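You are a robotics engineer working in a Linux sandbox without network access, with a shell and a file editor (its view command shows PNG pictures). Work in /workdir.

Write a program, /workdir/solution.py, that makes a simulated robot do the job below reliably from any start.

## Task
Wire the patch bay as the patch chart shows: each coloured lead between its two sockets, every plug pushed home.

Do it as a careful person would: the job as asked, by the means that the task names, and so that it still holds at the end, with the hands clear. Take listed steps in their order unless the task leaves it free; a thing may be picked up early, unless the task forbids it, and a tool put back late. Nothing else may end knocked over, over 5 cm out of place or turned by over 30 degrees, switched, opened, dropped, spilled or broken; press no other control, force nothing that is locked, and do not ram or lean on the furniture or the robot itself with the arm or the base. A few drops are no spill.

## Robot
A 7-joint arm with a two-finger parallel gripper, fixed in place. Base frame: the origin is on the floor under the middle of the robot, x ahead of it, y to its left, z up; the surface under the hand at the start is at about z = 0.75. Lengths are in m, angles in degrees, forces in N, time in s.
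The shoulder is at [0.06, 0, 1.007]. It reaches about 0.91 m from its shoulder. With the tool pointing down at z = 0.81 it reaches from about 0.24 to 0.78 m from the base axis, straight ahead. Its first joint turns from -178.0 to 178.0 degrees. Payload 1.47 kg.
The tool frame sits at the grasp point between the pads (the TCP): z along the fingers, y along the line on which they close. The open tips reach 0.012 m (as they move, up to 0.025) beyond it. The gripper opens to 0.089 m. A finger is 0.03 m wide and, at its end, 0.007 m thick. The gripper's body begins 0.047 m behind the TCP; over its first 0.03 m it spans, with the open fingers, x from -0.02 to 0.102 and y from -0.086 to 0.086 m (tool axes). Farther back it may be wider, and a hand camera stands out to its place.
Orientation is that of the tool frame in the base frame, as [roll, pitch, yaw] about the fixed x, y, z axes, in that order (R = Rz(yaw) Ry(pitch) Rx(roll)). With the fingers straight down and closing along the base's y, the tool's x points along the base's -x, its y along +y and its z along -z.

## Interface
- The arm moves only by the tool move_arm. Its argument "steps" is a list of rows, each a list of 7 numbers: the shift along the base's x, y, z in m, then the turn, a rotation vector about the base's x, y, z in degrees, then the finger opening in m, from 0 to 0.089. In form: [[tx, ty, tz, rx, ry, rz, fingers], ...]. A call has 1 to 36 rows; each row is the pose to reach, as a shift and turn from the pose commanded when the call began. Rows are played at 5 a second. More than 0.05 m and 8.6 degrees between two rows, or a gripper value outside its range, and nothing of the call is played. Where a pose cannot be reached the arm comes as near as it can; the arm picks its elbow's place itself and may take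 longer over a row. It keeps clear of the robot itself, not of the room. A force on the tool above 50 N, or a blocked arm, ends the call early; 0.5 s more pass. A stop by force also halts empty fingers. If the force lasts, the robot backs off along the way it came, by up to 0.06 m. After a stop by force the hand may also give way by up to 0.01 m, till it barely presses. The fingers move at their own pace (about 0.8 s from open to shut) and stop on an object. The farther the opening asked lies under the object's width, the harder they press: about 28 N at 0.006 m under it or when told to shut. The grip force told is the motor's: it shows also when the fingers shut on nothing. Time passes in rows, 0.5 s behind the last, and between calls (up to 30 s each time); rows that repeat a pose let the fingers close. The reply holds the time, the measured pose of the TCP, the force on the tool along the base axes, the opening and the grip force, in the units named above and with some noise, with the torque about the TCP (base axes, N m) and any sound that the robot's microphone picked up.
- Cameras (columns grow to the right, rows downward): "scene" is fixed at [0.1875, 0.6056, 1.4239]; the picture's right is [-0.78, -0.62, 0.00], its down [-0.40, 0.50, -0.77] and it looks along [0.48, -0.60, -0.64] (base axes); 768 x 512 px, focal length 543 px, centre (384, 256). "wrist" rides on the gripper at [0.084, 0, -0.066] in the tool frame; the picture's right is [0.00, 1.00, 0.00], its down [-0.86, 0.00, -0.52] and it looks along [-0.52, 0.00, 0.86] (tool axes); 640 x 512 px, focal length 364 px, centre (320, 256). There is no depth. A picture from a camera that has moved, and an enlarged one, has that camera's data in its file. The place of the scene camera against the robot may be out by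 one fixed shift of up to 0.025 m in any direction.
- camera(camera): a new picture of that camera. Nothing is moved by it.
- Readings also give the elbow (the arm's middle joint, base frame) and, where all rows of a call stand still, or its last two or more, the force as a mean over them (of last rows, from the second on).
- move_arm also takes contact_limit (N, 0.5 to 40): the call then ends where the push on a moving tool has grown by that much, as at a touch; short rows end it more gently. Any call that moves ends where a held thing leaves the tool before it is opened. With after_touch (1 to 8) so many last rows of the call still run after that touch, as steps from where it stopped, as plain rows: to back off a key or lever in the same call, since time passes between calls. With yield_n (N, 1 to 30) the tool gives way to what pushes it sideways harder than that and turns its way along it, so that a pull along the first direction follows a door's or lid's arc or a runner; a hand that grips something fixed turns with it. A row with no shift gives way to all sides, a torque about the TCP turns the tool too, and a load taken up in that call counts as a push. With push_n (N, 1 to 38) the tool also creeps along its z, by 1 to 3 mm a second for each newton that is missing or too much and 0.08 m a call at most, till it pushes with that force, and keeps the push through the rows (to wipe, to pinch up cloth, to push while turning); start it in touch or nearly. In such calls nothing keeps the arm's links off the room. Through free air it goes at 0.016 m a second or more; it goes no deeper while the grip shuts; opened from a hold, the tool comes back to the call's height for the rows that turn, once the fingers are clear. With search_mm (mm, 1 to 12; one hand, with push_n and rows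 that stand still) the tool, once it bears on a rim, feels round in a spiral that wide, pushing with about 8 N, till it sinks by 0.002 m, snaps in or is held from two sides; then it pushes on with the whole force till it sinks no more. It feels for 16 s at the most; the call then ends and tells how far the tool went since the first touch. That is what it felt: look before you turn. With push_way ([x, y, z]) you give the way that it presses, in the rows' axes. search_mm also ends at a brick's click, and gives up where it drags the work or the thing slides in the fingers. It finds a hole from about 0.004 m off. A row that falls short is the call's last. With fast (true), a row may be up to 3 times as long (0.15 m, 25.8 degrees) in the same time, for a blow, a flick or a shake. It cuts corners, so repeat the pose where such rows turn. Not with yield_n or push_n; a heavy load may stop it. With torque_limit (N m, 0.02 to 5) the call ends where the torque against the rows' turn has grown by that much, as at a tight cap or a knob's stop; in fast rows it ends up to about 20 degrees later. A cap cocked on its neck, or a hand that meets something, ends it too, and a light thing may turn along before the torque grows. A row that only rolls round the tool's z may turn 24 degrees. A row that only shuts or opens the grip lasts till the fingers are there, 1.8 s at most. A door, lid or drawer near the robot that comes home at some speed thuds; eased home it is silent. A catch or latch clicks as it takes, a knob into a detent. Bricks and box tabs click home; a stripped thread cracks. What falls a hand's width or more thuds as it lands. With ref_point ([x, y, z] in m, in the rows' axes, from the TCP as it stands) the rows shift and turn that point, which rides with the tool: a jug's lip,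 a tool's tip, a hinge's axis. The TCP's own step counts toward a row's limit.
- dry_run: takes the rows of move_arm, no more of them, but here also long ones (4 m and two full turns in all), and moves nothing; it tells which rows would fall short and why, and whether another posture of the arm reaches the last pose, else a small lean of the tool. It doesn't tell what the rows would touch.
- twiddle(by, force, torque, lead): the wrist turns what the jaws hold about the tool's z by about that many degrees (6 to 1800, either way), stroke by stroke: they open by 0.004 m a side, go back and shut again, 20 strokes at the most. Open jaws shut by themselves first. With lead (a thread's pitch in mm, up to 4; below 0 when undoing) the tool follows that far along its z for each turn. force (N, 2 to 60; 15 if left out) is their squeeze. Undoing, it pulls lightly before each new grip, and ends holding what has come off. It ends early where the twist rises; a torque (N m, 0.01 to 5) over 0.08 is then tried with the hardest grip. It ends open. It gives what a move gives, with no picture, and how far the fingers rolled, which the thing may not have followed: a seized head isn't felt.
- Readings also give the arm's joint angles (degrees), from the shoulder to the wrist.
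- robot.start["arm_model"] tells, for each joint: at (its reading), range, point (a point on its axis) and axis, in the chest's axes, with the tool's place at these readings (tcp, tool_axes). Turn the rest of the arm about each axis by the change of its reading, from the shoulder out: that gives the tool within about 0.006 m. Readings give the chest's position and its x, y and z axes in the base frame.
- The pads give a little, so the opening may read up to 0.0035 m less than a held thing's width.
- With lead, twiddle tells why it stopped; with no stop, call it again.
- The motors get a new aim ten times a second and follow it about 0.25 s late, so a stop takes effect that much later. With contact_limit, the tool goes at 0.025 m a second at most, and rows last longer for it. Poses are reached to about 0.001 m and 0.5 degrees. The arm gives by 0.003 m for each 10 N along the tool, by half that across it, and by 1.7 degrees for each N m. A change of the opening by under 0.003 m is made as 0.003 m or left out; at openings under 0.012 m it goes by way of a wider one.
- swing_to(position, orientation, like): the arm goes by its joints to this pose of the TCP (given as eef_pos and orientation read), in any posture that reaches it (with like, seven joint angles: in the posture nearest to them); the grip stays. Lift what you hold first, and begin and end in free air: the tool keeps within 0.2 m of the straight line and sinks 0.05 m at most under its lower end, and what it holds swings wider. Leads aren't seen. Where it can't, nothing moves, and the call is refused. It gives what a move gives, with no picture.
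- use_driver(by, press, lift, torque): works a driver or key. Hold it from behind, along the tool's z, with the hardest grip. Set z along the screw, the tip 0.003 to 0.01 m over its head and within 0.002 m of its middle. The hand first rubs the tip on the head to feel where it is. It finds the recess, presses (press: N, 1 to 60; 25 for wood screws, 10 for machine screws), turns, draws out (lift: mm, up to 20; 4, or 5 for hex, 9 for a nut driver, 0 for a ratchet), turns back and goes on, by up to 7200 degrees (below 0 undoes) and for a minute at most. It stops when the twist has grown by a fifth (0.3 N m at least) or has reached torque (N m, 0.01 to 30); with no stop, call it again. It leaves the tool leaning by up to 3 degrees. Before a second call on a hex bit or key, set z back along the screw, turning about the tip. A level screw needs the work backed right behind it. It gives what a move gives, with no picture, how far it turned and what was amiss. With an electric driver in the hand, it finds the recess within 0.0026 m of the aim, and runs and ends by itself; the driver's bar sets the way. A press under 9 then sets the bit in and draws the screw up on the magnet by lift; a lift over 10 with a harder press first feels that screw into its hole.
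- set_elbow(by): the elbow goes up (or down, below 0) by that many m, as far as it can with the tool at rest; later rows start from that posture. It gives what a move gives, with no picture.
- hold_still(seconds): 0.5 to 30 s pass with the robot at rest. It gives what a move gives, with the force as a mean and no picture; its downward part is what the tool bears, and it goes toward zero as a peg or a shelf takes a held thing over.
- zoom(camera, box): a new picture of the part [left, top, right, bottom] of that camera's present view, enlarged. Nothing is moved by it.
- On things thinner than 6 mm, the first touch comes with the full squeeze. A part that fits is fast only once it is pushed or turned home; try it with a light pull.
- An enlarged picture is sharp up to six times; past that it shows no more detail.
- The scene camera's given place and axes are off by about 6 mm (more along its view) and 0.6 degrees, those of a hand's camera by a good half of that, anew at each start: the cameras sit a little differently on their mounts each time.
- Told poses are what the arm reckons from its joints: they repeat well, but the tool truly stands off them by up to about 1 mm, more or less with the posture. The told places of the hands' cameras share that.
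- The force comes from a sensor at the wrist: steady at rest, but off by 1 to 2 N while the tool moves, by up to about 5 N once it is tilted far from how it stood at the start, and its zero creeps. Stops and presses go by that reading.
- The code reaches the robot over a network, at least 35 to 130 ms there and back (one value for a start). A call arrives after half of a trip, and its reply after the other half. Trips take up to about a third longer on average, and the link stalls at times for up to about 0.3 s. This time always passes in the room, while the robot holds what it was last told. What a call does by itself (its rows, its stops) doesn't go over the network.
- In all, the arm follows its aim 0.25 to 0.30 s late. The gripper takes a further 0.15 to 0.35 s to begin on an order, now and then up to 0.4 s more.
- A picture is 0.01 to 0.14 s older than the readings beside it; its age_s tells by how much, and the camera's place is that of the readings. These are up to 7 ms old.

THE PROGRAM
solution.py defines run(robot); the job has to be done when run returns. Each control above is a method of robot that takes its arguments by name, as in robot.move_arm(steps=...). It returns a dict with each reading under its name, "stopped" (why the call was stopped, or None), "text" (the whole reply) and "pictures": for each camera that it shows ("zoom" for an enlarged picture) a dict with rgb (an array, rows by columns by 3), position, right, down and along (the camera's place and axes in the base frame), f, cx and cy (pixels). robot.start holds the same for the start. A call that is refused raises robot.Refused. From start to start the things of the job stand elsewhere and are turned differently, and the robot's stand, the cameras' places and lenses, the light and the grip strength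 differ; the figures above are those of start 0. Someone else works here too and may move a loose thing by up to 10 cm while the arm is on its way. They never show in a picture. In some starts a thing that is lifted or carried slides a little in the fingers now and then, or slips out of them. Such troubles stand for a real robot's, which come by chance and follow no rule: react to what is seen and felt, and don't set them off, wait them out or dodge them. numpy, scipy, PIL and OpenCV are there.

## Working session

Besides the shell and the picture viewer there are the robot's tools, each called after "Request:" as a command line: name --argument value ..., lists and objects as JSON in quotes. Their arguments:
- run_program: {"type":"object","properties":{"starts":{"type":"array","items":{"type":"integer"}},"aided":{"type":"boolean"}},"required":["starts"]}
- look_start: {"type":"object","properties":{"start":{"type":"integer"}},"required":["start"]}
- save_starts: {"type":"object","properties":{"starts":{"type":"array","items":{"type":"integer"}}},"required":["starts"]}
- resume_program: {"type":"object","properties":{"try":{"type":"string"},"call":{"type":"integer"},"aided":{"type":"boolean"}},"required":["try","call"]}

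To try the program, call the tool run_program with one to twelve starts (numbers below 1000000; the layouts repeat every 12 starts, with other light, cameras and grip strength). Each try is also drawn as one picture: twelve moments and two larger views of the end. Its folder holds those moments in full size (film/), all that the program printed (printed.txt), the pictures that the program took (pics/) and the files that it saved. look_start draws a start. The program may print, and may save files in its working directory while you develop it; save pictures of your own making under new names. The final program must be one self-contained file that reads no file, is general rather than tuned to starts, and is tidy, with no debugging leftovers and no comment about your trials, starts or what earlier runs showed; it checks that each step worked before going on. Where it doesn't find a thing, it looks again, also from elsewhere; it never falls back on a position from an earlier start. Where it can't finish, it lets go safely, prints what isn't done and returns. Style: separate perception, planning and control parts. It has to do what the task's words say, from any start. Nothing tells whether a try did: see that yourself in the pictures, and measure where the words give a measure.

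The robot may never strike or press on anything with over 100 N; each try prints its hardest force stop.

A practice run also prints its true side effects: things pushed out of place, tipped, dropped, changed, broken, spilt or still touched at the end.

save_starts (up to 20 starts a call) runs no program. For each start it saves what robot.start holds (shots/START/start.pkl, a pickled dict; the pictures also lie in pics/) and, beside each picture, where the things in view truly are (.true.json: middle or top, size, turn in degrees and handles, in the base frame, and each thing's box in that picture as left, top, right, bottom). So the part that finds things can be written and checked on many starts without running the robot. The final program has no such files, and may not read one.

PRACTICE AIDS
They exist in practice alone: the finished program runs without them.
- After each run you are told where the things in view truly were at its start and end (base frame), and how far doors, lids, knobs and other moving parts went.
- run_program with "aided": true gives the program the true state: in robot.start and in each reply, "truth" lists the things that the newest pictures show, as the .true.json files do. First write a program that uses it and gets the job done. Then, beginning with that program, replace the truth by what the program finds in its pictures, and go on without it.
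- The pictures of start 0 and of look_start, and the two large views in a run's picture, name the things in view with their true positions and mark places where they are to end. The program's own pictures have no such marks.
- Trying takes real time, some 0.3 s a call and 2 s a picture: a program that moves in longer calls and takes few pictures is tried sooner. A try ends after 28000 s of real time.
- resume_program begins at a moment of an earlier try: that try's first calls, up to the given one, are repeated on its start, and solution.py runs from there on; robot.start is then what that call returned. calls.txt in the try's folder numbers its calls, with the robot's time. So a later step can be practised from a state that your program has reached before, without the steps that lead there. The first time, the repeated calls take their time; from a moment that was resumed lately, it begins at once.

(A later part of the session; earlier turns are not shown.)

```bash
cd /workdir && wc -l src/* && cat src/f_plans.py
```

```text
  179 src/a_geometry.py
  129 src/b_bay.py
   70 src/c_chart.py
  269 src/d_plugs.py
  144 src/e_room.py
  278 src/f_plans.py
  123 src/g_arm.py
  448 src/h_job.py
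 1640 total
# ---------------------------------------------------------------------------
# Planning: views, grasps and ways
# ---------------------------------------------------------------------------

PAD_CORNERS = np.array([[-0.015, 0, 0.025], [0.015, 0, 0.025]])
LANE, HANG_HEIGHT = -0.2, 0.43
LEFT, RIGHT = 1, -1
LAYING_WAY = [(0.07, 0.1, HANG_HEIGHT), (0.07, 0.1, 0.36), (-0.04, 0.05, 0.28), (-0.1, 0, 0.16), (-0.04, 0, 0.08), (0, 0, 0.03), (0, 0, 0.012)]
SWEEP = [np.array([x, y, LYING_Z]) for x, y in [(0.45, 0), (0.45, -0.36), (0.68, -0.36), (0.68, 0), (0.68, 0.36), (0.45, 0.36)]]


def within_wrist_range(yaw, position):
    """The same yaw, counted so that the last joint can reach it."""
    return azimuth(position) + 10 + wrap(yaw - azimuth(position) - 10)


def viewing(point, distance, yaw, pitch, above_centre=0.0):
    """The pose in which the hand camera has the point that many degrees above the middle of its picture."""
    angle = np.radians(CAMERA_TILT - above_centre)
    return Pose.placing(CAMERA + distance * np.array([-np.sin(angle), 0, np.cos(angle)]), point, yaw, pitch)


def plan_overview(room, point, now):
    """A pose near the present one from which the point shows from well above."""
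    judge, options = room.judge(), []
    for yaw, pitch in itertools.product(range(-135, 136, 45), (-5, 10, 25, 40)):
        pose = viewing(point, 0.38, yaw, pitch, 12)
        ray = pose.to_base(CAMERA) - point
        hidden = room.distances(point + np.linspace(0.05, 0.5, 8)[:, None] * ray).min() < 0.01
        turning = abs(yaw - now.yaw) + abs(yaw - azimuth(point)) * 1.1
        options.append((judge.cost(pose, WIDE_OPEN, 0.04) + hidden + angle_between(ray, UP) / 60 + turning / 400, pose))
    return cheapest(options)


def resting(room, pose):
    """The pose, raised if need be so that the pads stay off the table and the bay."""
    corners = pose.to_base(PAD_CORNERS)
    return pose.shifted(max(room.floor(corners.mean(0)) + 0.0007 - corners[:, 2].min(), 0) * UP)


def grasp_pose(room, plug, yaw, pitch, along):
    """The pose in which the ends of the pads take the plug `along` its axis, as deep as what it lies on allows."""
    way = plug.way @ Pose(plug.front, yaw, pitch).axes
    under = np.cross(way, [0, 1, 0]) * np.sign(way[0])
    corner = PAD_CORNERS[(PAD_CORNERS @ under).argmax()]
    for depth in np.arange(0.009, 0.004, -0.0005):
        line = corner - depth * under + np.linspace(-0.04, 0.04, 161)[:, None] * way
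        covered = line[np.all(np.abs(line[:, ::2]) <= PAD_CORNERS[1, ::2], axis=1)]
        pose = Pose.placing(covered.mean(0), plug.at(along), yaw, pitch)
        if pose.to_base(PAD_CORNERS)[:, 2].min() > room.floor(plug.middle) + 0.0005:
            break
    return pose


def grasp_cost(judge, pose):
    return max(judge.cost(pose.backed(distance), margin=0.006) for distance in (0, 0.015, 0.04, 0.08))


def plan_inserting_grasp(room, plug, tethered):
    """A grasp from behind with the camera over the tip, so that the plug can be turned tip down and aimed."""
    judge, options = room.judge(plug.middle), []
    yaw = azimuth(plug.way) % 360
    for slant in (42, 46, 50, 55, 60) if tethered else (35, 40, 45):
        pose = grasp_pose(room, plug, yaw, 90 - slant - plug.droop, -0.022)
        options.append((grasp_cost(judge, pose) + (slant - 35) / 60, pose))
    return cheapest(options, 1.1) if 35 < yaw - azimuth(plug.front) < 225 else None


def plan_poising(grasp):
    """A pose high over a grasp in front of the bay, in which the arm can take up a good posture."""
    x, y, _ = grasp.backed(0.09).position
    bearing = azimuth(grasp.position)
    return Pose(np.array([np.clip(x, 0.38, 0.5), y, 1.02]), np.clip(grasp.yaw, bearing - 140, bearing + 140), min(grasp.pitch, 40))


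def plan_lifting_grasp(room, plug, tethered=False, best_pitch=10):
    """A grasp from above, for moving a lead; for a tethered plug, one that cannot wind the cord round the hand."""
    judge, options = room.judge(plug.middle), []
    for side, pitch, along in itertools.product((180, 0) if tethered else (180, 0, 360), range(-30, 51, 10), (-0.017, -0.007, -0.027)):
        yaw = azimuth(plug.way) % 360 - side
        if abs(yaw - azimuth(plug.front)) < 195:
            pose = grasp_pose(room, plug, yaw, pitch, along)
            awkward = abs(yaw - azimuth(plug.front)) / 400 + abs(pitch - best_pitch) / 200 + 15 * abs(along + 0.017)
            options.append((grasp_cost(judge, pose) + awkward, pose))
    return cheapest(options, 4.0)


def easiest_first(room, plugs):
    """Those of the plugs that can be lifted, the one with most room round it first."""
    grasps = [(plug, plan_lifting_grasp(room, plug)) for plug in plugs]
    costs = [(room.judge(plug.middle).cost(grasp, margin=0.03), plug) for plug, grasp in grasps if grasp]
    return [plug for _, plug in sorted(costs, key=lambda option: option[0])]


def work_order(patches):
    """From the far end of the numbered row towards socket 1, so that the hand can always lean over empty sockets."""
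    return sorted(patches, key=lambda patch: -(patch.sockets[0] % 8))


def lying(x, y, facing):
    return Plug(np.array([x, y, LYING_Z]) + heading(facing) * BARREL_LENGTH / 2, heading(facing))


def lane_place(bay, out, across, facing):
    """A plug lying in front of the bay."""
    x, y, _ = bay.to_base([out, across, 0])
    return lying(max(x, 0.29), y, bay.yaw + facing)


def in_the_way(bay, plug):
    """Whether a plug lies in front of the bay, or its cord under it."""
    out, across, _ = bay.to_local(plug.middle)
    return (-0.33 < out < -BAY_HALF[0] and abs(across) < BAY_HALF[1] + 0.02) or cord_entry(bay, plug) is not None


def inner_side(plug, others):
    """On which side of a plug its cord doubles back: it keeps the shape of a hairpin."""
    return RIGHT if others and np.cross(plug.way, others[0].middle - plug.middle)[2] < 0 else LEFT


def partner(place, side):
    """Where the other plug of a hairpin lies."""
    return Plug(place.front + 0.06 * side * np.cross(UP, place.way), place.way)


def least_crowded(room, patch, places, side):
    """Of the places for a lead's held plug, one of the first where the lead keeps away from everything else."""
    others = np.array([plug.middle for other, plugs in room.loose.items() if other is not patch for plug in plugs]).reshape(-1, 1, 3)
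    options = []
    for k, place in enumerate(places):
        legs = np.vstack([plug.at(np.linspace(0, -0.2, 6)) for plug in (place, partner(place, side))])
        gaps = np.minimum(norm(others - legs).min(0, initial=1), 1.5 * room.distances(legs))
        options.append((ramp(gaps, 0.09, 0) ** 2 @ np.tile([4, 2, 1, 1, 1, 1], 2) + 0.3 * k / len(places), place))
    return cheapest(options)


def plan_lane(room, patch, side):
    """Where to lay a plug so that its lead lies in front of the bay with both tips towards socket 1.

    From there both plugs go in without twisting the cord, and its loop leans away from the free sockets."""
    shifts = sorted(itertools.product((0, -0.03), (0, 0.03, -0.03)), key=norm)
    across = SOCKETS[patch.sockets[0], 1] + 0.07 + 0.01 * side
    return least_crowded(room, patch, [lane_place(room.bay, LANE + 0.035 * side + out, across + along, 100 - 5 * side)
                                       for out, along in shifts], side)


def plan_parking(room, patch, side):
    """Where to lay a plug so that its lead is out of the way."""
    return least_crowded(room, patch, [lying(x, y, facing * np.sign(y)) for y in (-0.45, 0.45, -0.52, 0.38)
                                       for x in (0.34, 0.42) for facing in (180, 135)], side)


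def ready_plug(room, socket, plugs):
    """The plug to put into the socket if the lead lies right for that, else None."""
    if len(plugs) < 2:
        return None
    second, first = sorted(plugs, key=lambda plug: room.bay.to_local(plug.middle)[0])
    for plug in (first.inside(room.bay), second.inside(room.bay)):
        out, across, _ = plug.middle - SOCKETS[socket]
        if not (-0.36 < out < -0.14 and -0.02 < across < 0.15 and 55 < azimuth(plug.way) < 165):
            return None
    return first if inner_side(first, [second]) == LEFT and plan_inserting_grasp(room, first, tethered=False) else None


def tethered_places(bay, socket):
    """Places in front of the bay for the loose plug of a lead whose other plug is in the socket."""
    return [lane_place(bay, *(SOCKETS[socket] + distance * heading(facing))[:2], facing - 35)
            for facing, distance in itertools.product((165, 155, 175), (0.25, 0.22))]


def laid_down(room, held, place):
    """The pose that lays a held plug flat at a place."""
    slope = np.degrees(np.arctan(held.way[2] / held.way[0]))
    yaw = within_wrist_range(azimuth(place.way) + (180 if held.way[0] < 0 else 0), place.front)
    return resting(room, Pose.placing(held.middle, place.middle + 0.003 * UP, yaw, np.clip(slope, -35, 55)))


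def plan_putting_down(room, now, held, places):
    """The way that takes a held plug to the best of the places with its cord trailing."""
    judge, options = room.judge(), []
    ends = [laid_down(room, held, place) for place in places]
    end = cheapest([(judge.cost(pose, margin=0.03, held=held) + 0.02 * k, pose) for k, pose in enumerate(ends)])
    for height in (0.025, 0.05, 0.08, 0.12, 0.16, 0.22):
        way = [now.shifted(max(LYING_Z + height - now.to_base(held.middle)[2], 0.015) * UP), end.shifted(height * UP)]
        options.append((judge.way_cost(way, held=held) + 4 * height, way + [end.shifted(0.012 * UP)]))
    return cheapest(options), end


def hanging(room, held, point, yaw, pitch):
    """The pose within reach, and clear of the bay, in which the held lead hangs free nearest to a point."""
    spots = np.array(list(itertools.product(np.arange(0.3, 0.63, 0.02), np.arange(-0.46, 0.47, 0.02), [TABLE_Z])))
    spots = spots[room.distances(spots) > 0.07]
    poses = [Pose.placing(held.at(-0.06), spot + HANG_HEIGHT * UP, yaw, pitch) for spot in spots]
    return cheapest([(norm(spot - point) + 30 * overreach(pose), pose) for spot, pose in zip(spots, poses)])


def plan_hoisting(room, grasp, held, other_end):
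    """The way that lifts a lead off the table, so that it sweeps nothing along when it is carried."""
    pitch = np.clip(grasp.pitch, 0, 30)
    return [grasp.shifted(0.08 * UP), hanging(room, held, (grasp.position + other_end) / 2, grasp.yaw, pitch)]


def plan_laying(room, now, held, place, side):
    """The way that carries a hanging lead round the bay, sets its lower plug down and lays it as a hairpin."""
    end = laid_down(room, held, place)
    way = [end.shifted(offset) for offset in LAYING_WAY @ np.array([place.way, side * np.cross(UP, place.way), UP])]
    fronts = [room.bay.to_base([LANE, room.bay.to_local(pose.position)[1], 0]) for pose in (now, way[0])]
    corners = [hanging(room, held, front, *now.towards(end, share).angles[:2]) for front, share in zip(fronts, (0.3, 1))]
    return corners + way, end


def cord_entry(bay, plug, margin=-0.01):
    """Where the plug's cord meets the bay if it goes straight on; None if it passes by more than the margin."""
    line = plug.at(-np.arange(0.04, 0.17, 0.002))
    gaps = box_distance(bay.to_local(line)[:, :2], -BAY_HALF, BAY_HALF)
    return line[np.maximum(gaps, 0).argmin()] if gaps.min() < margin and line[:, 2].max() < TABLE_Z + 0.04 else None


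def plan_drawing_out(grasp, held, entry):
    """The swing that stands a trapped cord up at the bay's edge."""
    middle = grasp.to_base(held.middle)
    axis = unit(np.cross(middle - entry, UP))
    return [Pose.placing(held.middle, entry + 0.98 * turn(axis, angle) @ (middle - entry), grasp.yaw,
                         grasp.pitch + angle * np.sign(held.way[0])) for angle in (15, 30, 45, 60, 72)]


def pulled_on(pose, held, force):
    """The next pose in pulling a cord up. It gives way sideways, so as not to drag the bay, as far as the arm reaches."""
    way = 0.02 * UP + np.clip(0.004 * force, -0.012, 0.012) * [1, 1, 0] * (force[2] < -2.5)
    poses = [Pose.placing(held.middle, pose.to_base(held.middle) + way - back * heading(azimuth(pose.position)), pose.yaw, 0.93 * pose.pitch)
             for back in (0, 0.01, 0.02, 0.03)]
    return cheapest([(overreach(pose), pose) for pose in poses])


def aimed(held, point, yaw):
    """The pose that has the held plug upright with its tip at the point."""
    return Pose.placing(held.tip, point, yaw, -np.degrees(np.arctan2(held.way[0], held.way[2])))


def tilted(held, point, yaw, droop):
    """The pose that has the held plug's tail at the point and its tip that many degrees downwards."""
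    return Pose.placing(held.tail, point, yaw, aimed(held, point, yaw).pitch + 90 - droop)


def plan_lean(room, socket, held):
    """The yaw towards which the hand can lean while it inserts the held plug: towards socket 1 if there is room."""
    judge, options = room.judge(), []
    for turned in range(0, 96, 5):
        pose = aimed(held, room.bay.sockets[socket] - 0.02 * UP, room.bay.yaw + 90 + turned)
        options.append((judge.cost(pose, JUST_OPEN) + judge.cost(pose.backed(0.05), JUST_OPEN) + turned / 100, pose.yaw))
    return cheapest(options)


def plan_carry(room, socket, grasp, held):
    """The way of a plug from the table round those already in, to just above its socket."""
    bay, goal, yaw = room.bay, SOCKETS[socket], plan_lean(room, socket, held)
    near = goal + 0.04 * heading(yaw - bay.yaw)
    return [grasp.shifted(0.03 * UP), tilted(held, bay.to_base([-0.13, near[1] + 0.01, 0.08]), yaw, 45),
            tilted(held, bay.to_base(near + 0.1 * UP), yaw, 70), aimed(held, bay.to_base(goal + 0.014 * UP), yaw)]


def plan_sweep(room, over, held, way):
    """How far the held plug can be drawn over the bay's face from this pose."""
    judge = room.judge()
    ends = [(reach, over.shifted(reach * way)) for reach in (0.07, 0.05, 0.035, 0.02)]
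    return cheapest([(judge.way_cost([over, end], margin=0.005, held=held) - 10 * reach, end) for reach, end in ends])


def plan_pressing_grasp(room, hole, height, yaw):
    """A grasp on a standing plug whose axis runs through the tool's centre, so that pushing does not tilt it."""
    judge, options = room.judge(Plug(hole, -UP).middle), []
    for turned, pitch in itertools.product((0, -15, 15, -30, 30, -60, 60, 90), (-35, -25, -15)):
        home = Pose(hole + 0.035 * UP, yaw + turned, pitch)
        if home.yaw < 200:
            options.append((judge.cost(home, JUST_OPEN, 0.005) + abs(turned) / 100 + abs(pitch + 35) / 60, home.shifted(height * UP)))
    return cheapest(options)
```

```bash
cd /workdir && cat src/h_job.py
```

```text
# ---------------------------------------------------------------------------
# Control: looking round
# ---------------------------------------------------------------------------

CALIBRATION_VIEWS = [(0.34, 0, 50), (0.28, -70, 45), (0.28, -70, 10), (0.24, 0, 20), (0.26, 130, -5), (0.28, 70, 35)]
INSPECTION_VIEWS = [(0.3, -55, 60), (0.28, -20, 58), (0.28, 20, 58), (0.3, 55, 60)]


class Scout:
    """Moves the empty hand about and keeps the picture of the room up to date."""

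    def __init__(self, arm):
        self.arm = arm
        self.room = Room()
        self.patches, self.paper = [], None
        self.bay_disturbed = False

    def travel(self, goal, rest=0):
        self.arm.move(*self.room.judge().route(self.arm.pose, goal, opening=max(self.arm.opening, JUST_OPEN)), rest=rest)

    def go_home(self):
        try:
            self.travel(HOME)
        except OutOfReach:
            with suppress(OutOfReach):
                self.travel(Pose(HOME.position, *self.arm.pose.angles))
            self.arm.straighten(HOME)
        if self.arm.contorted:
            self.arm.straighten(HOME)

    def look_from(self, pose):
        self.travel(pose, rest=2)
        self.arm.grip(WIDE_OPEN)
        return self.arm.look()

    def sights(self, pictures, patch):
        return [Sight(picture, patch.rgb, self.paper) for picture in pictures]

    def find_bay(self):
        """Look for the bay from high above the table, then from the side."""
        room, self.bay_disturbed = self.room, False
        for y in (0, -0.2, 0.2):
            self.arm.move(Pose(np.array([0.5, y, 1.12]), 0.0, 35.0), rest=2)
            self.arm.grip(WIDE_OPEN)
            picture = self.arm.look()
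            bay = follow_bay(picture, room.bay, room.free)
            if bay and picture.contains(picture.project(bay.to_base(1.3 * SOCKETS))).all():
                room.bay = bay
                return
        room.bay = room.bay or locate_bay(self.arm.look_at_scene(), room.free)
        if room.bay is None:
            raise Setback("the bay is nowhere to be seen")

    def study_bay(self):
        """Find the bay, and calibrate the hand camera on its sockets."""
        self.arm.move(HOME)
        self.arm.straighten(HOME)
        self.find_bay()
        pictures = [self.look_from(viewing(self.room.bay.origin, *view)) for view in CALIBRATION_VIEWS]
        result = calibrate(pictures, locate_bay(pictures[0], self.room.free) or self.room.bay)
        if result is None:
            raise Setback("the pictures of the bay do not agree")
        self.arm.mount, self.room.bay = result

    def study_chart(self):
        for side, distance in [(0, 0.48), (0.15, 0.52), (-0.15, 0.52), (0, 0.42)]:
            picture = self.look_from(viewing(np.array([0.86, self.room.bay.origin[1] + side, 0.85]), distance, 60 * side, 70, 10))
            chart = locate_chart(picture)
            result = chart and read_chart(picture, chart)
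            if result:
                self.patches, self.paper = result
                self.room.chart, self.room.loose = chart, {patch: [] for patch in self.patches}
                return
        raise Setback("the chart cannot be read")

    def loose_plugs(self, patch, pictures):
        standing = [Plug(self.room.bay.sockets[socket], -UP) for socket in patch.sockets if socket in self.room.filled]
        eye = pictures[0].origin
        return [plug for plug in find_plugs(self.sights(pictures, patch))
                if self.room.distances(plug.at(np.array([-0.03, 0, 0.028]))).min() > -0.003
                and all(norm(np.cross(other.middle - eye, unit(plug.middle - eye))) > 0.015 for other in standing)]

    def look_over(self, spot):
        """Look down on a spot and note the loose plugs round it; gives those that show, by patch."""
        room, seen = self.room, {}
        if self.arm.contorted or self.bay_disturbed:
            self.go_home()
        if self.bay_disturbed:
            self.find_bay()
        picture = self.look_from(plan_overview(room, spot, self.arm.pose))
        bay = follow_bay(picture, room.bay, room.free)
        if bay and norm(bay.sockets - room.bay.sockets).max() > 0.01:
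            self.find_bay()
        for patch in self.patches:
            count = len(room.empty(patch))
            seen[patch] = self.loose_plugs(patch, [picture])[:count] if count else []
            unseen = [plug for plug in room.loose[patch] if all(norm(plug.middle - new.middle) > 0.025 for new in seen[patch])]
            unseen.sort(key=lambda plug: -norm(plug.middle - spot))
            room.loose[patch] = (seen[patch] + unseen)[:count]
        return seen

    def find(self, patch):
        """The lead's loose plugs, freshly seen: first where they should be, then all over the table."""
        hints, count = [plug.middle for plug in self.room.loose[patch]], len(self.room.empty(patch))
        centre = np.mean(hints or SWEEP, 0)
        found = []
        for spot in [centre] + hints[:2 * (len(hints) > 1)] + sorted(SWEEP, key=lambda spot: norm(spot - centre)):
            seen = self.look_over(spot)[patch]
            found = seen + [plug for plug in found if all(norm((plug.middle - new.middle)[:2]) > 0.025 for new in seen)]
            if len(found) >= count:
                break
        self.room.loose[patch] = found[:count]
        return found[:count]

    def inspect(self):
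        """Check from several sides which sockets have their plugs; tells whether anything was not as noted."""
        room = self.room
        self.go_home()
        self.find_bay()
        pictures = [self.look_from(viewing(room.bay.origin, *view, 8)) for view in INSPECTION_VIEWS]
        bare = {socket for picture in pictures for socket in sight_sockets(picture, room.bay, 0.004)[0]}
        before = set(room.filled), set(room.home)
        for patch in self.patches:
            sights = self.sights(pictures, patch)
            for socket in patch.sockets:
                height = None if socket in bare else standing_height(sights, room.bay.sockets[socket])
                if socket in bare:
                    room.note_unplugged(socket)
                elif height is not None and (height > 0.006 or socket not in room.filled):
                    room.note_standing(socket, patch, height)
        return before != (set(room.filled), set(room.home))


# ---------------------------------------------------------------------------
# Control: handling leads and plugs
# ---------------------------------------------------------------------------

HELD_PLUG_BOX = [160, 190, 480, 446]
ENTER_FORCE, PUSH_HOME_FORCE, MOST_PULL = 11.0, 23.0, 22.0


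class Hand:
    """Picks plugs up, lays leads out and plugs them in. `held` is the plug in the fingers, in the tool frame."""

    def __init__(self, scout):
        self.scout, self.arm, self.room = scout, scout.arm, scout.room
        self.patch, self.held, self.came_from = None, None, None
        self.sweeps = itertools.cycle((20, 90, 160, 55, -20, 125))

    def pick_up(self, patch, plug, plan):
        """Look closely at a plug and grasp it as `plan` says."""
        arm, scout, pictures = self.arm, self.scout, []
        grasp = plan(plug)
        if grasp is None:
            raise Setback("no room to grasp the plug")
        arm.grip(ROUND_PLUG)
        for side in (-1, 1):
            scout.travel(grasp.shifted(grasp.axes @ [-0.015, 0.03 * side, -0.09] + 0.015 * UP), rest=1)
            pictures.append(arm.look())
        closer = cheapest([(norm(seen.middle - plug.middle), seen) for seen in scout.loose_plugs(patch, pictures)], 0.06)
        if closer is None:
            raise Setback("the plug is not where it was")
        self.room.note_moved(patch, plug, closer)
        grasp = plan(closer)
        if grasp is None:
            raise Setback("no room to grasp the plug")
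        scout.travel(grasp.backed(0.04), rest=1)
        if polish(scout.sights([arm.look()], patch), closer, 0.001, 0.03).support[0] < 0.4:
            raise Setback("the plug has been moved")
        arm.move_until_touch(grasp, 0.007)
        arm.grip(0)
        if not arm.holds_barrel:
            raise Setback("the fingers missed the barrel")
        self.room.note_moved(patch, closer, None)
        held = closer.inside(arm.measured)
        self.patch, self.held, self.came_from = patch, Plug(held.front * [1, 0, 1], unit(held.way * [1, 0, 1])), closer

    def let_go(self, opening):
        self.held = None
        self.arm.grip(opening)
        self.arm.move(self.arm.pose.backed(0.06), step=0.01, contact_limit=8)

    def set_down(self, end):
        self.arm.move_until_touch(end, 0.015)
        self.room.note_moved(self.patch, None, self.held.outside(self.arm.pose))
        self.let_go(ROUND_PLUG)

    def put_down(self):
        """Lay the held plug in front of the bay if its other end is plugged in, else back where it was."""
        anchors = [socket for socket in self.patch.sockets if socket in self.room.filled]
        places = tethered_places(self.room.bay, anchors[0]) if anchors else [self.came_from]
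        way, end = plan_putting_down(self.room, self.arm.pose, self.held, places)
        self.arm.move(*way, step=0.02, contact_limit=7)
        self.set_down(end)

    def hoist(self, other_end):
        self.arm.move(*plan_hoisting(self.room, self.arm.pose, self.held, other_end), step=0.02, contact_limit=5)

    def draw_out(self, entry):
        """Free a cord from under the bay by pulling it upwards."""
        arm, held = self.arm, self.held
        arm.move(*plan_drawing_out(arm.pose, held, entry), step=0.01, rest=2)
        slack = 0
        while slack < 2 or arm.pose.to_base(held.tail)[2] < TABLE_Z + HANG_HEIGHT:
            arm.move(pulled_on(arm.pose, held, arm.force), step=0.005, rest=2)
            slack = slack + 1 if arm.force[2] > -3.5 else 0
            if norm(arm.force) > MOST_PULL or norm(arm.pose.to_base(held.tail) - entry) > CORD_LENGTH + 0.25:
                raise Setback("the cord is stuck under the bay")

    def lay(self, plan_place, side):
        place = plan_place(self.room, self.patch, side)
        way, end = plan_laying(self.room, self.arm.pose, self.held, place, side)
        self.room.loose[self.patch], self.came_from = [partner(place, side)], place
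        self.arm.move(*way[:-1], step=0.016)
        self.arm.move(way[-1], step=0.02, contact_limit=5)
        self.set_down(end)

    def move_lead(self, patch, plug, plan_place, caught=False):
        """Lift a lead by this plug and lay it where `plan_place` says."""
        room = self.room
        trapped = any(cord_entry(room.bay, end, 0.03 if caught else -0.01) is not None for end in room.loose[patch])
        self.pick_up(patch, plug, lambda seen: plan_lifting_grasp(room, seen, best_pitch=30 if trapped else 10))
        entry, others = cord_entry(room.bay, self.came_from, 0.06), room.loose[patch]
        if trapped and entry is not None:
            self.scout.bay_disturbed = True
            self.draw_out(entry)
        else:
            self.hoist((others or [plug])[0].middle)
        self.lay(plan_place, inner_side(self.came_from, others))

    def check_hold(self, in_socket=False):
        """Measure anew how the plug sits in the fingers; gives it in the base frame. In a socket it may be partly hidden."""
        held = measure_held(self.arm.look(HELD_PLUG_BOX), self.arm.measured, self.held, marks=2 if in_socket else 3)
        if held is None and not in_socket:
            raise Setback("the plug does not show between the fingers")
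        self.held = held or self.held
        return self.held.outside(self.arm.measured)

    def take_aim(self, socket):
        """Bring the tip just over the socket, going by pictures that show both; gives the place of the hole."""
        arm = self.arm
        for _ in range(3):
            bay = refine_bay(arm.look(), self.room.bay)
            if bay is None:
                raise Setback("the sockets are not where they were")
            plug, hole = self.check_hold(), bay.sockets[socket]
            settled = angle_between(plug.way, -UP) < 5 and norm((plug.tip - hole)[:2]) < 0.006
            if angle_between(self.held.way, UP) > 68:
                raise Setback("the plug has turned in the fingers")
            arm.move(aimed(self.held, hole + (0.003 if settled else 0.01) * UP, arm.pose.yaw), step=0.004, rest=3, contact_limit=8)
            if settled:
                break
        return hole

    def clear_hole(self, hole):
        """Drag any cord away from the hole with the plug's tip, each time in another direction."""
        arm, way = self.arm, heading(self.room.bay.yaw + next(self.sweeps))
        over = aimed(self.held, hole + 0.0012 * UP, arm.pose.yaw)
        start, end = over.shifted(-0.014 * way), plan_sweep(self.room, over, self.held, way)
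        with suppress(Setback):
            arm.move(start.shifted(0.01 * UP), start, end, step=0.005, contact_limit=5)
        arm.move(arm.pose.shifted(0.03 * UP), over.shifted(0.03 * UP), over.shifted(0.01 * UP), step=0.005, rest=2, contact_limit=8)

    def enter(self, socket, obstructed=False):
        """Feel the held plug into the socket, far enough for it to stand by itself."""
        arm = self.arm
        for attempt in range(3):
            hole = self.take_aim(socket)
            if attempt or obstructed:
                self.clear_hole(hole)
                hole = self.take_aim(socket)
            above, zero = arm.pose, arm.force[2]
            arm.push_down(ENTER_FORCE + zero, 3, search_mm=4 + attempt)
            if 0.006 < above.position[2] - arm.pose.position[2] < 0.018:
                arm.push_down(ENTER_FORCE + zero, 8, yield_n=1)
                arm.push_down(1 + zero, 5, yield_n=1)
            plug = self.check_hold(in_socket=True)
            if plug.tip[2] < hole[2] - 0.008 and norm((plug.tip - hole)[:2]) < 0.008:
                self.room.note_standing(socket, self.patch, plug.front[2] - hole[2])
                return hole
            arm.move(arm.pose.raised_to(above.position[2] + 0.005), above.shifted(0.01 * UP), step=0.004, rest=2, contact_limit=15)
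        raise Setback("the plug does not enter the socket")

    def grasp_standing(self, socket, hole, lift=0.0):
        """Shut the fingers on the plug in the socket, or above its barrel; gives the force reading at rest."""
        arm, height = self.arm, self.room.standing[socket]
        self.patch, self.held = self.room.filled[socket], None
        arm.grip(JUST_OPEN)
        arm.move_until_touch(plan_pressing_grasp(self.room, hole, height + lift, arm.pose.yaw), 0.008, limit=7)
        arm.move(arm.pose, rest=2)
        zero = arm.force[2]
        arm.grip(0)
        if not arm.holding:
            self.room.note_unplugged(socket)
            raise Setback("the plug has fallen out of the socket")
        self.held = Plug(hole + height * UP, -UP).inside(arm.measured)
        return zero

    def press_home(self, socket, hole):
        """Push the standing plug in: by its barrel and, if the fingers slide on that, by its shoulder."""
        arm = self.arm
        for lift, force in [(0, PUSH_HOME_FORCE), (0.03, PUSH_HOME_FORCE + 7)]:
            zero = self.grasp_standing(socket, hole, lift)
            snapped = arm.push_down(force + zero, 14, yield_n=1) or arm.push_down(force + zero + 5, 8, yield_n=1)
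            arm.push_down(1 + zero, 8, yield_n=1)
            height = self.check_hold(in_socket=True).front[2] - hole[2]
            if height < (0.002 if snapped else 0.001):
                del self.room.standing[socket]
                break
            self.room.standing[socket] = height
            if height < 0.007:
                break
        self.let_go(JUST_OPEN)

    def insert(self, patch, socket, plug):
        arm, room, tethered = self.arm, self.room, socket == patch.sockets[1]
        arm.straighten(plan_poising(plan_inserting_grasp(room, plug, tethered)))
        self.pick_up(patch, plug, lambda seen: plan_inserting_grasp(room, seen, tethered))
        arm.move(*plan_carry(room, socket, arm.pose, self.held), step=0.02, rest=1, contact_limit=7)
        hole = self.enter(socket)
        self.room.loose[patch] = tethered_places(self.room.bay, socket)[:len(self.room.empty(patch))]
        self.press_home(socket, hole)

    def unplug(self, socket):
        arm, room, hole = self.arm, self.room, self.room.bay.sockets[socket]
        grasp = plan_pressing_grasp(room, hole, room.standing.setdefault(socket, 0.0), room.bay.yaw + 90)
        if norm(arm.pose.position - grasp.position) > 0.08:
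            self.scout.go_home()
            arm.grip(JUST_OPEN)
            self.scout.travel(grasp.backed(0.08))
        self.grasp_standing(socket, hole)
        arm.move(arm.pose.shifted((0.04 - room.standing[socket]) * UP), step=0.002, rest=2, contact_limit=MOST_PULL)
        room.note_unplugged(socket)
        self.came_from = plan_lane(room, self.patch, LEFT)

    def reseat(self, socket):
        """Take out a plug that would not go home, clear its socket and put it in again."""
        self.unplug(socket)
        self.press_home(socket, self.enter(socket, obstructed=True))

    def recover(self):
        """Get the hand empty and clear after a setback."""
        arm = self.arm
        self.scout.bay_disturbed = True
        in_socket = self.patch and any(socket in self.room.standing for socket in self.patch.sockets)
        with suppress(Setback):
            if arm.holding and self.held and not in_socket:
                self.put_down()
        if self.held and not in_socket:
            self.room.note_moved(self.patch, None, lying(*arm.pose.position[:2], 0))
        with suppress(Setback):
            self.let_go(max(arm.opening, JUST_OPEN))
        with suppress(Setback):
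            arm.move(arm.pose.raised_to(0.98), contact_limit=8)
        with suppress(Setback):
            self.scout.go_home()


# ---------------------------------------------------------------------------
# Control: the job
# ---------------------------------------------------------------------------

class Job:
    def __init__(self, robot):
        self.scout = Scout(Arm(robot))
        self.hand, self.room = Hand(self.scout), self.scout.room

    def attempt(self, step, *arguments):
        try:
            step(*arguments)
            return True
        except Setback as setback:
            print(f"Setback: {setback}.")
            self.hand.recover()
            return False

    def move_lead(self, patch, plugs, plan_place, tries):
        plugs = easiest_first(self.room, plugs)
        if not plugs:
            raise Setback("no plug of the lead can be reached")
        self.hand.move_lead(patch, plugs[tries % len(plugs)], plan_place, caught=tries > 1)

    def park(self, patch, tries):
        plugs = self.scout.find(patch)
        if any(in_the_way(self.room.bay, plug) for plug in plugs):
            self.move_lead(patch, plugs, plan_parking, tries)

    def clear_lane(self, patch):
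        for other, tries in itertools.product(self.scout.patches, range(2)):
            if other is not patch and len(self.room.empty(other)) == 2 and any(in_the_way(self.room.bay, plug) for plug in self.room.loose[other]):
                self.attempt(self.park, other, tries)

    def advance(self, patch, tries):
        """Take the next step with a lead; `tries` counts the steps since a plug last went home or came out."""
        room, hand, (first, second) = self.room, self.hand, patch.sockets
        for socket in patch.sockets:
            if socket in room.standing:
                return hand.reseat(socket)
        plugs, empty = self.scout.find(patch), room.empty(patch)
        if len(plugs) < len(empty) and self.scout.inspect():
            return None
        if len(empty) == 2:
            plug = ready_plug(room, first, plugs) if tries % 4 < 3 else None
            return hand.insert(patch, first, plug) if plug else self.move_lead(patch, plugs, plan_lane, tries)
        if empty == [second] and plugs and tries < 6:
            if tries % 3 < 2 and plan_inserting_grasp(room, plugs[0], tethered=True):
                return hand.insert(patch, second, plugs[0])
            if plan_lifting_grasp(room, plugs[0], tethered=True):
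                hand.pick_up(patch, plugs[0], lambda seen: plan_lifting_grasp(room, seen, tethered=True))
                return hand.put_down()
        hand.unplug(first if empty == [second] else second)
        hand.hoist(room.bay.sockets[empty[0]])
        return hand.lay(plan_lane, LEFT if empty == [second] else RIGHT)

    def wire(self, patch):
        self.clear_lane(patch)
        tries = 0
        for _ in range(14):
            before = self.room.home
            if before.issuperset(patch.sockets):
                return
            self.attempt(self.advance, patch, tries)
            tries = tries + 1 if self.room.home == before else 0

    def survey(self):
        for spot in SWEEP:
            self.scout.look_over(spot)

    def unfinished(self):
        return [patch for patch in work_order(self.scout.patches) if not self.room.home.issuperset(patch.sockets)]

    def work(self):
        for step in (self.scout.study_bay, self.scout.study_chart, self.survey):
            if not any(self.attempt(step) for _ in range(3)):
                print("Not done: no lead has been wired.")
                return
        for _ in range(3):
            for patch in self.unfinished():
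                self.wire(patch)
            self.attempt(self.scout.inspect)
            if not self.unfinished():
                break
        self.attempt(self.scout.travel, HOME)
        print("\n".join(f"Not done: {patch.name}." for patch in self.unfinished()) or "All leads are wired.")


def run(robot):
    Job(robot).work()
```

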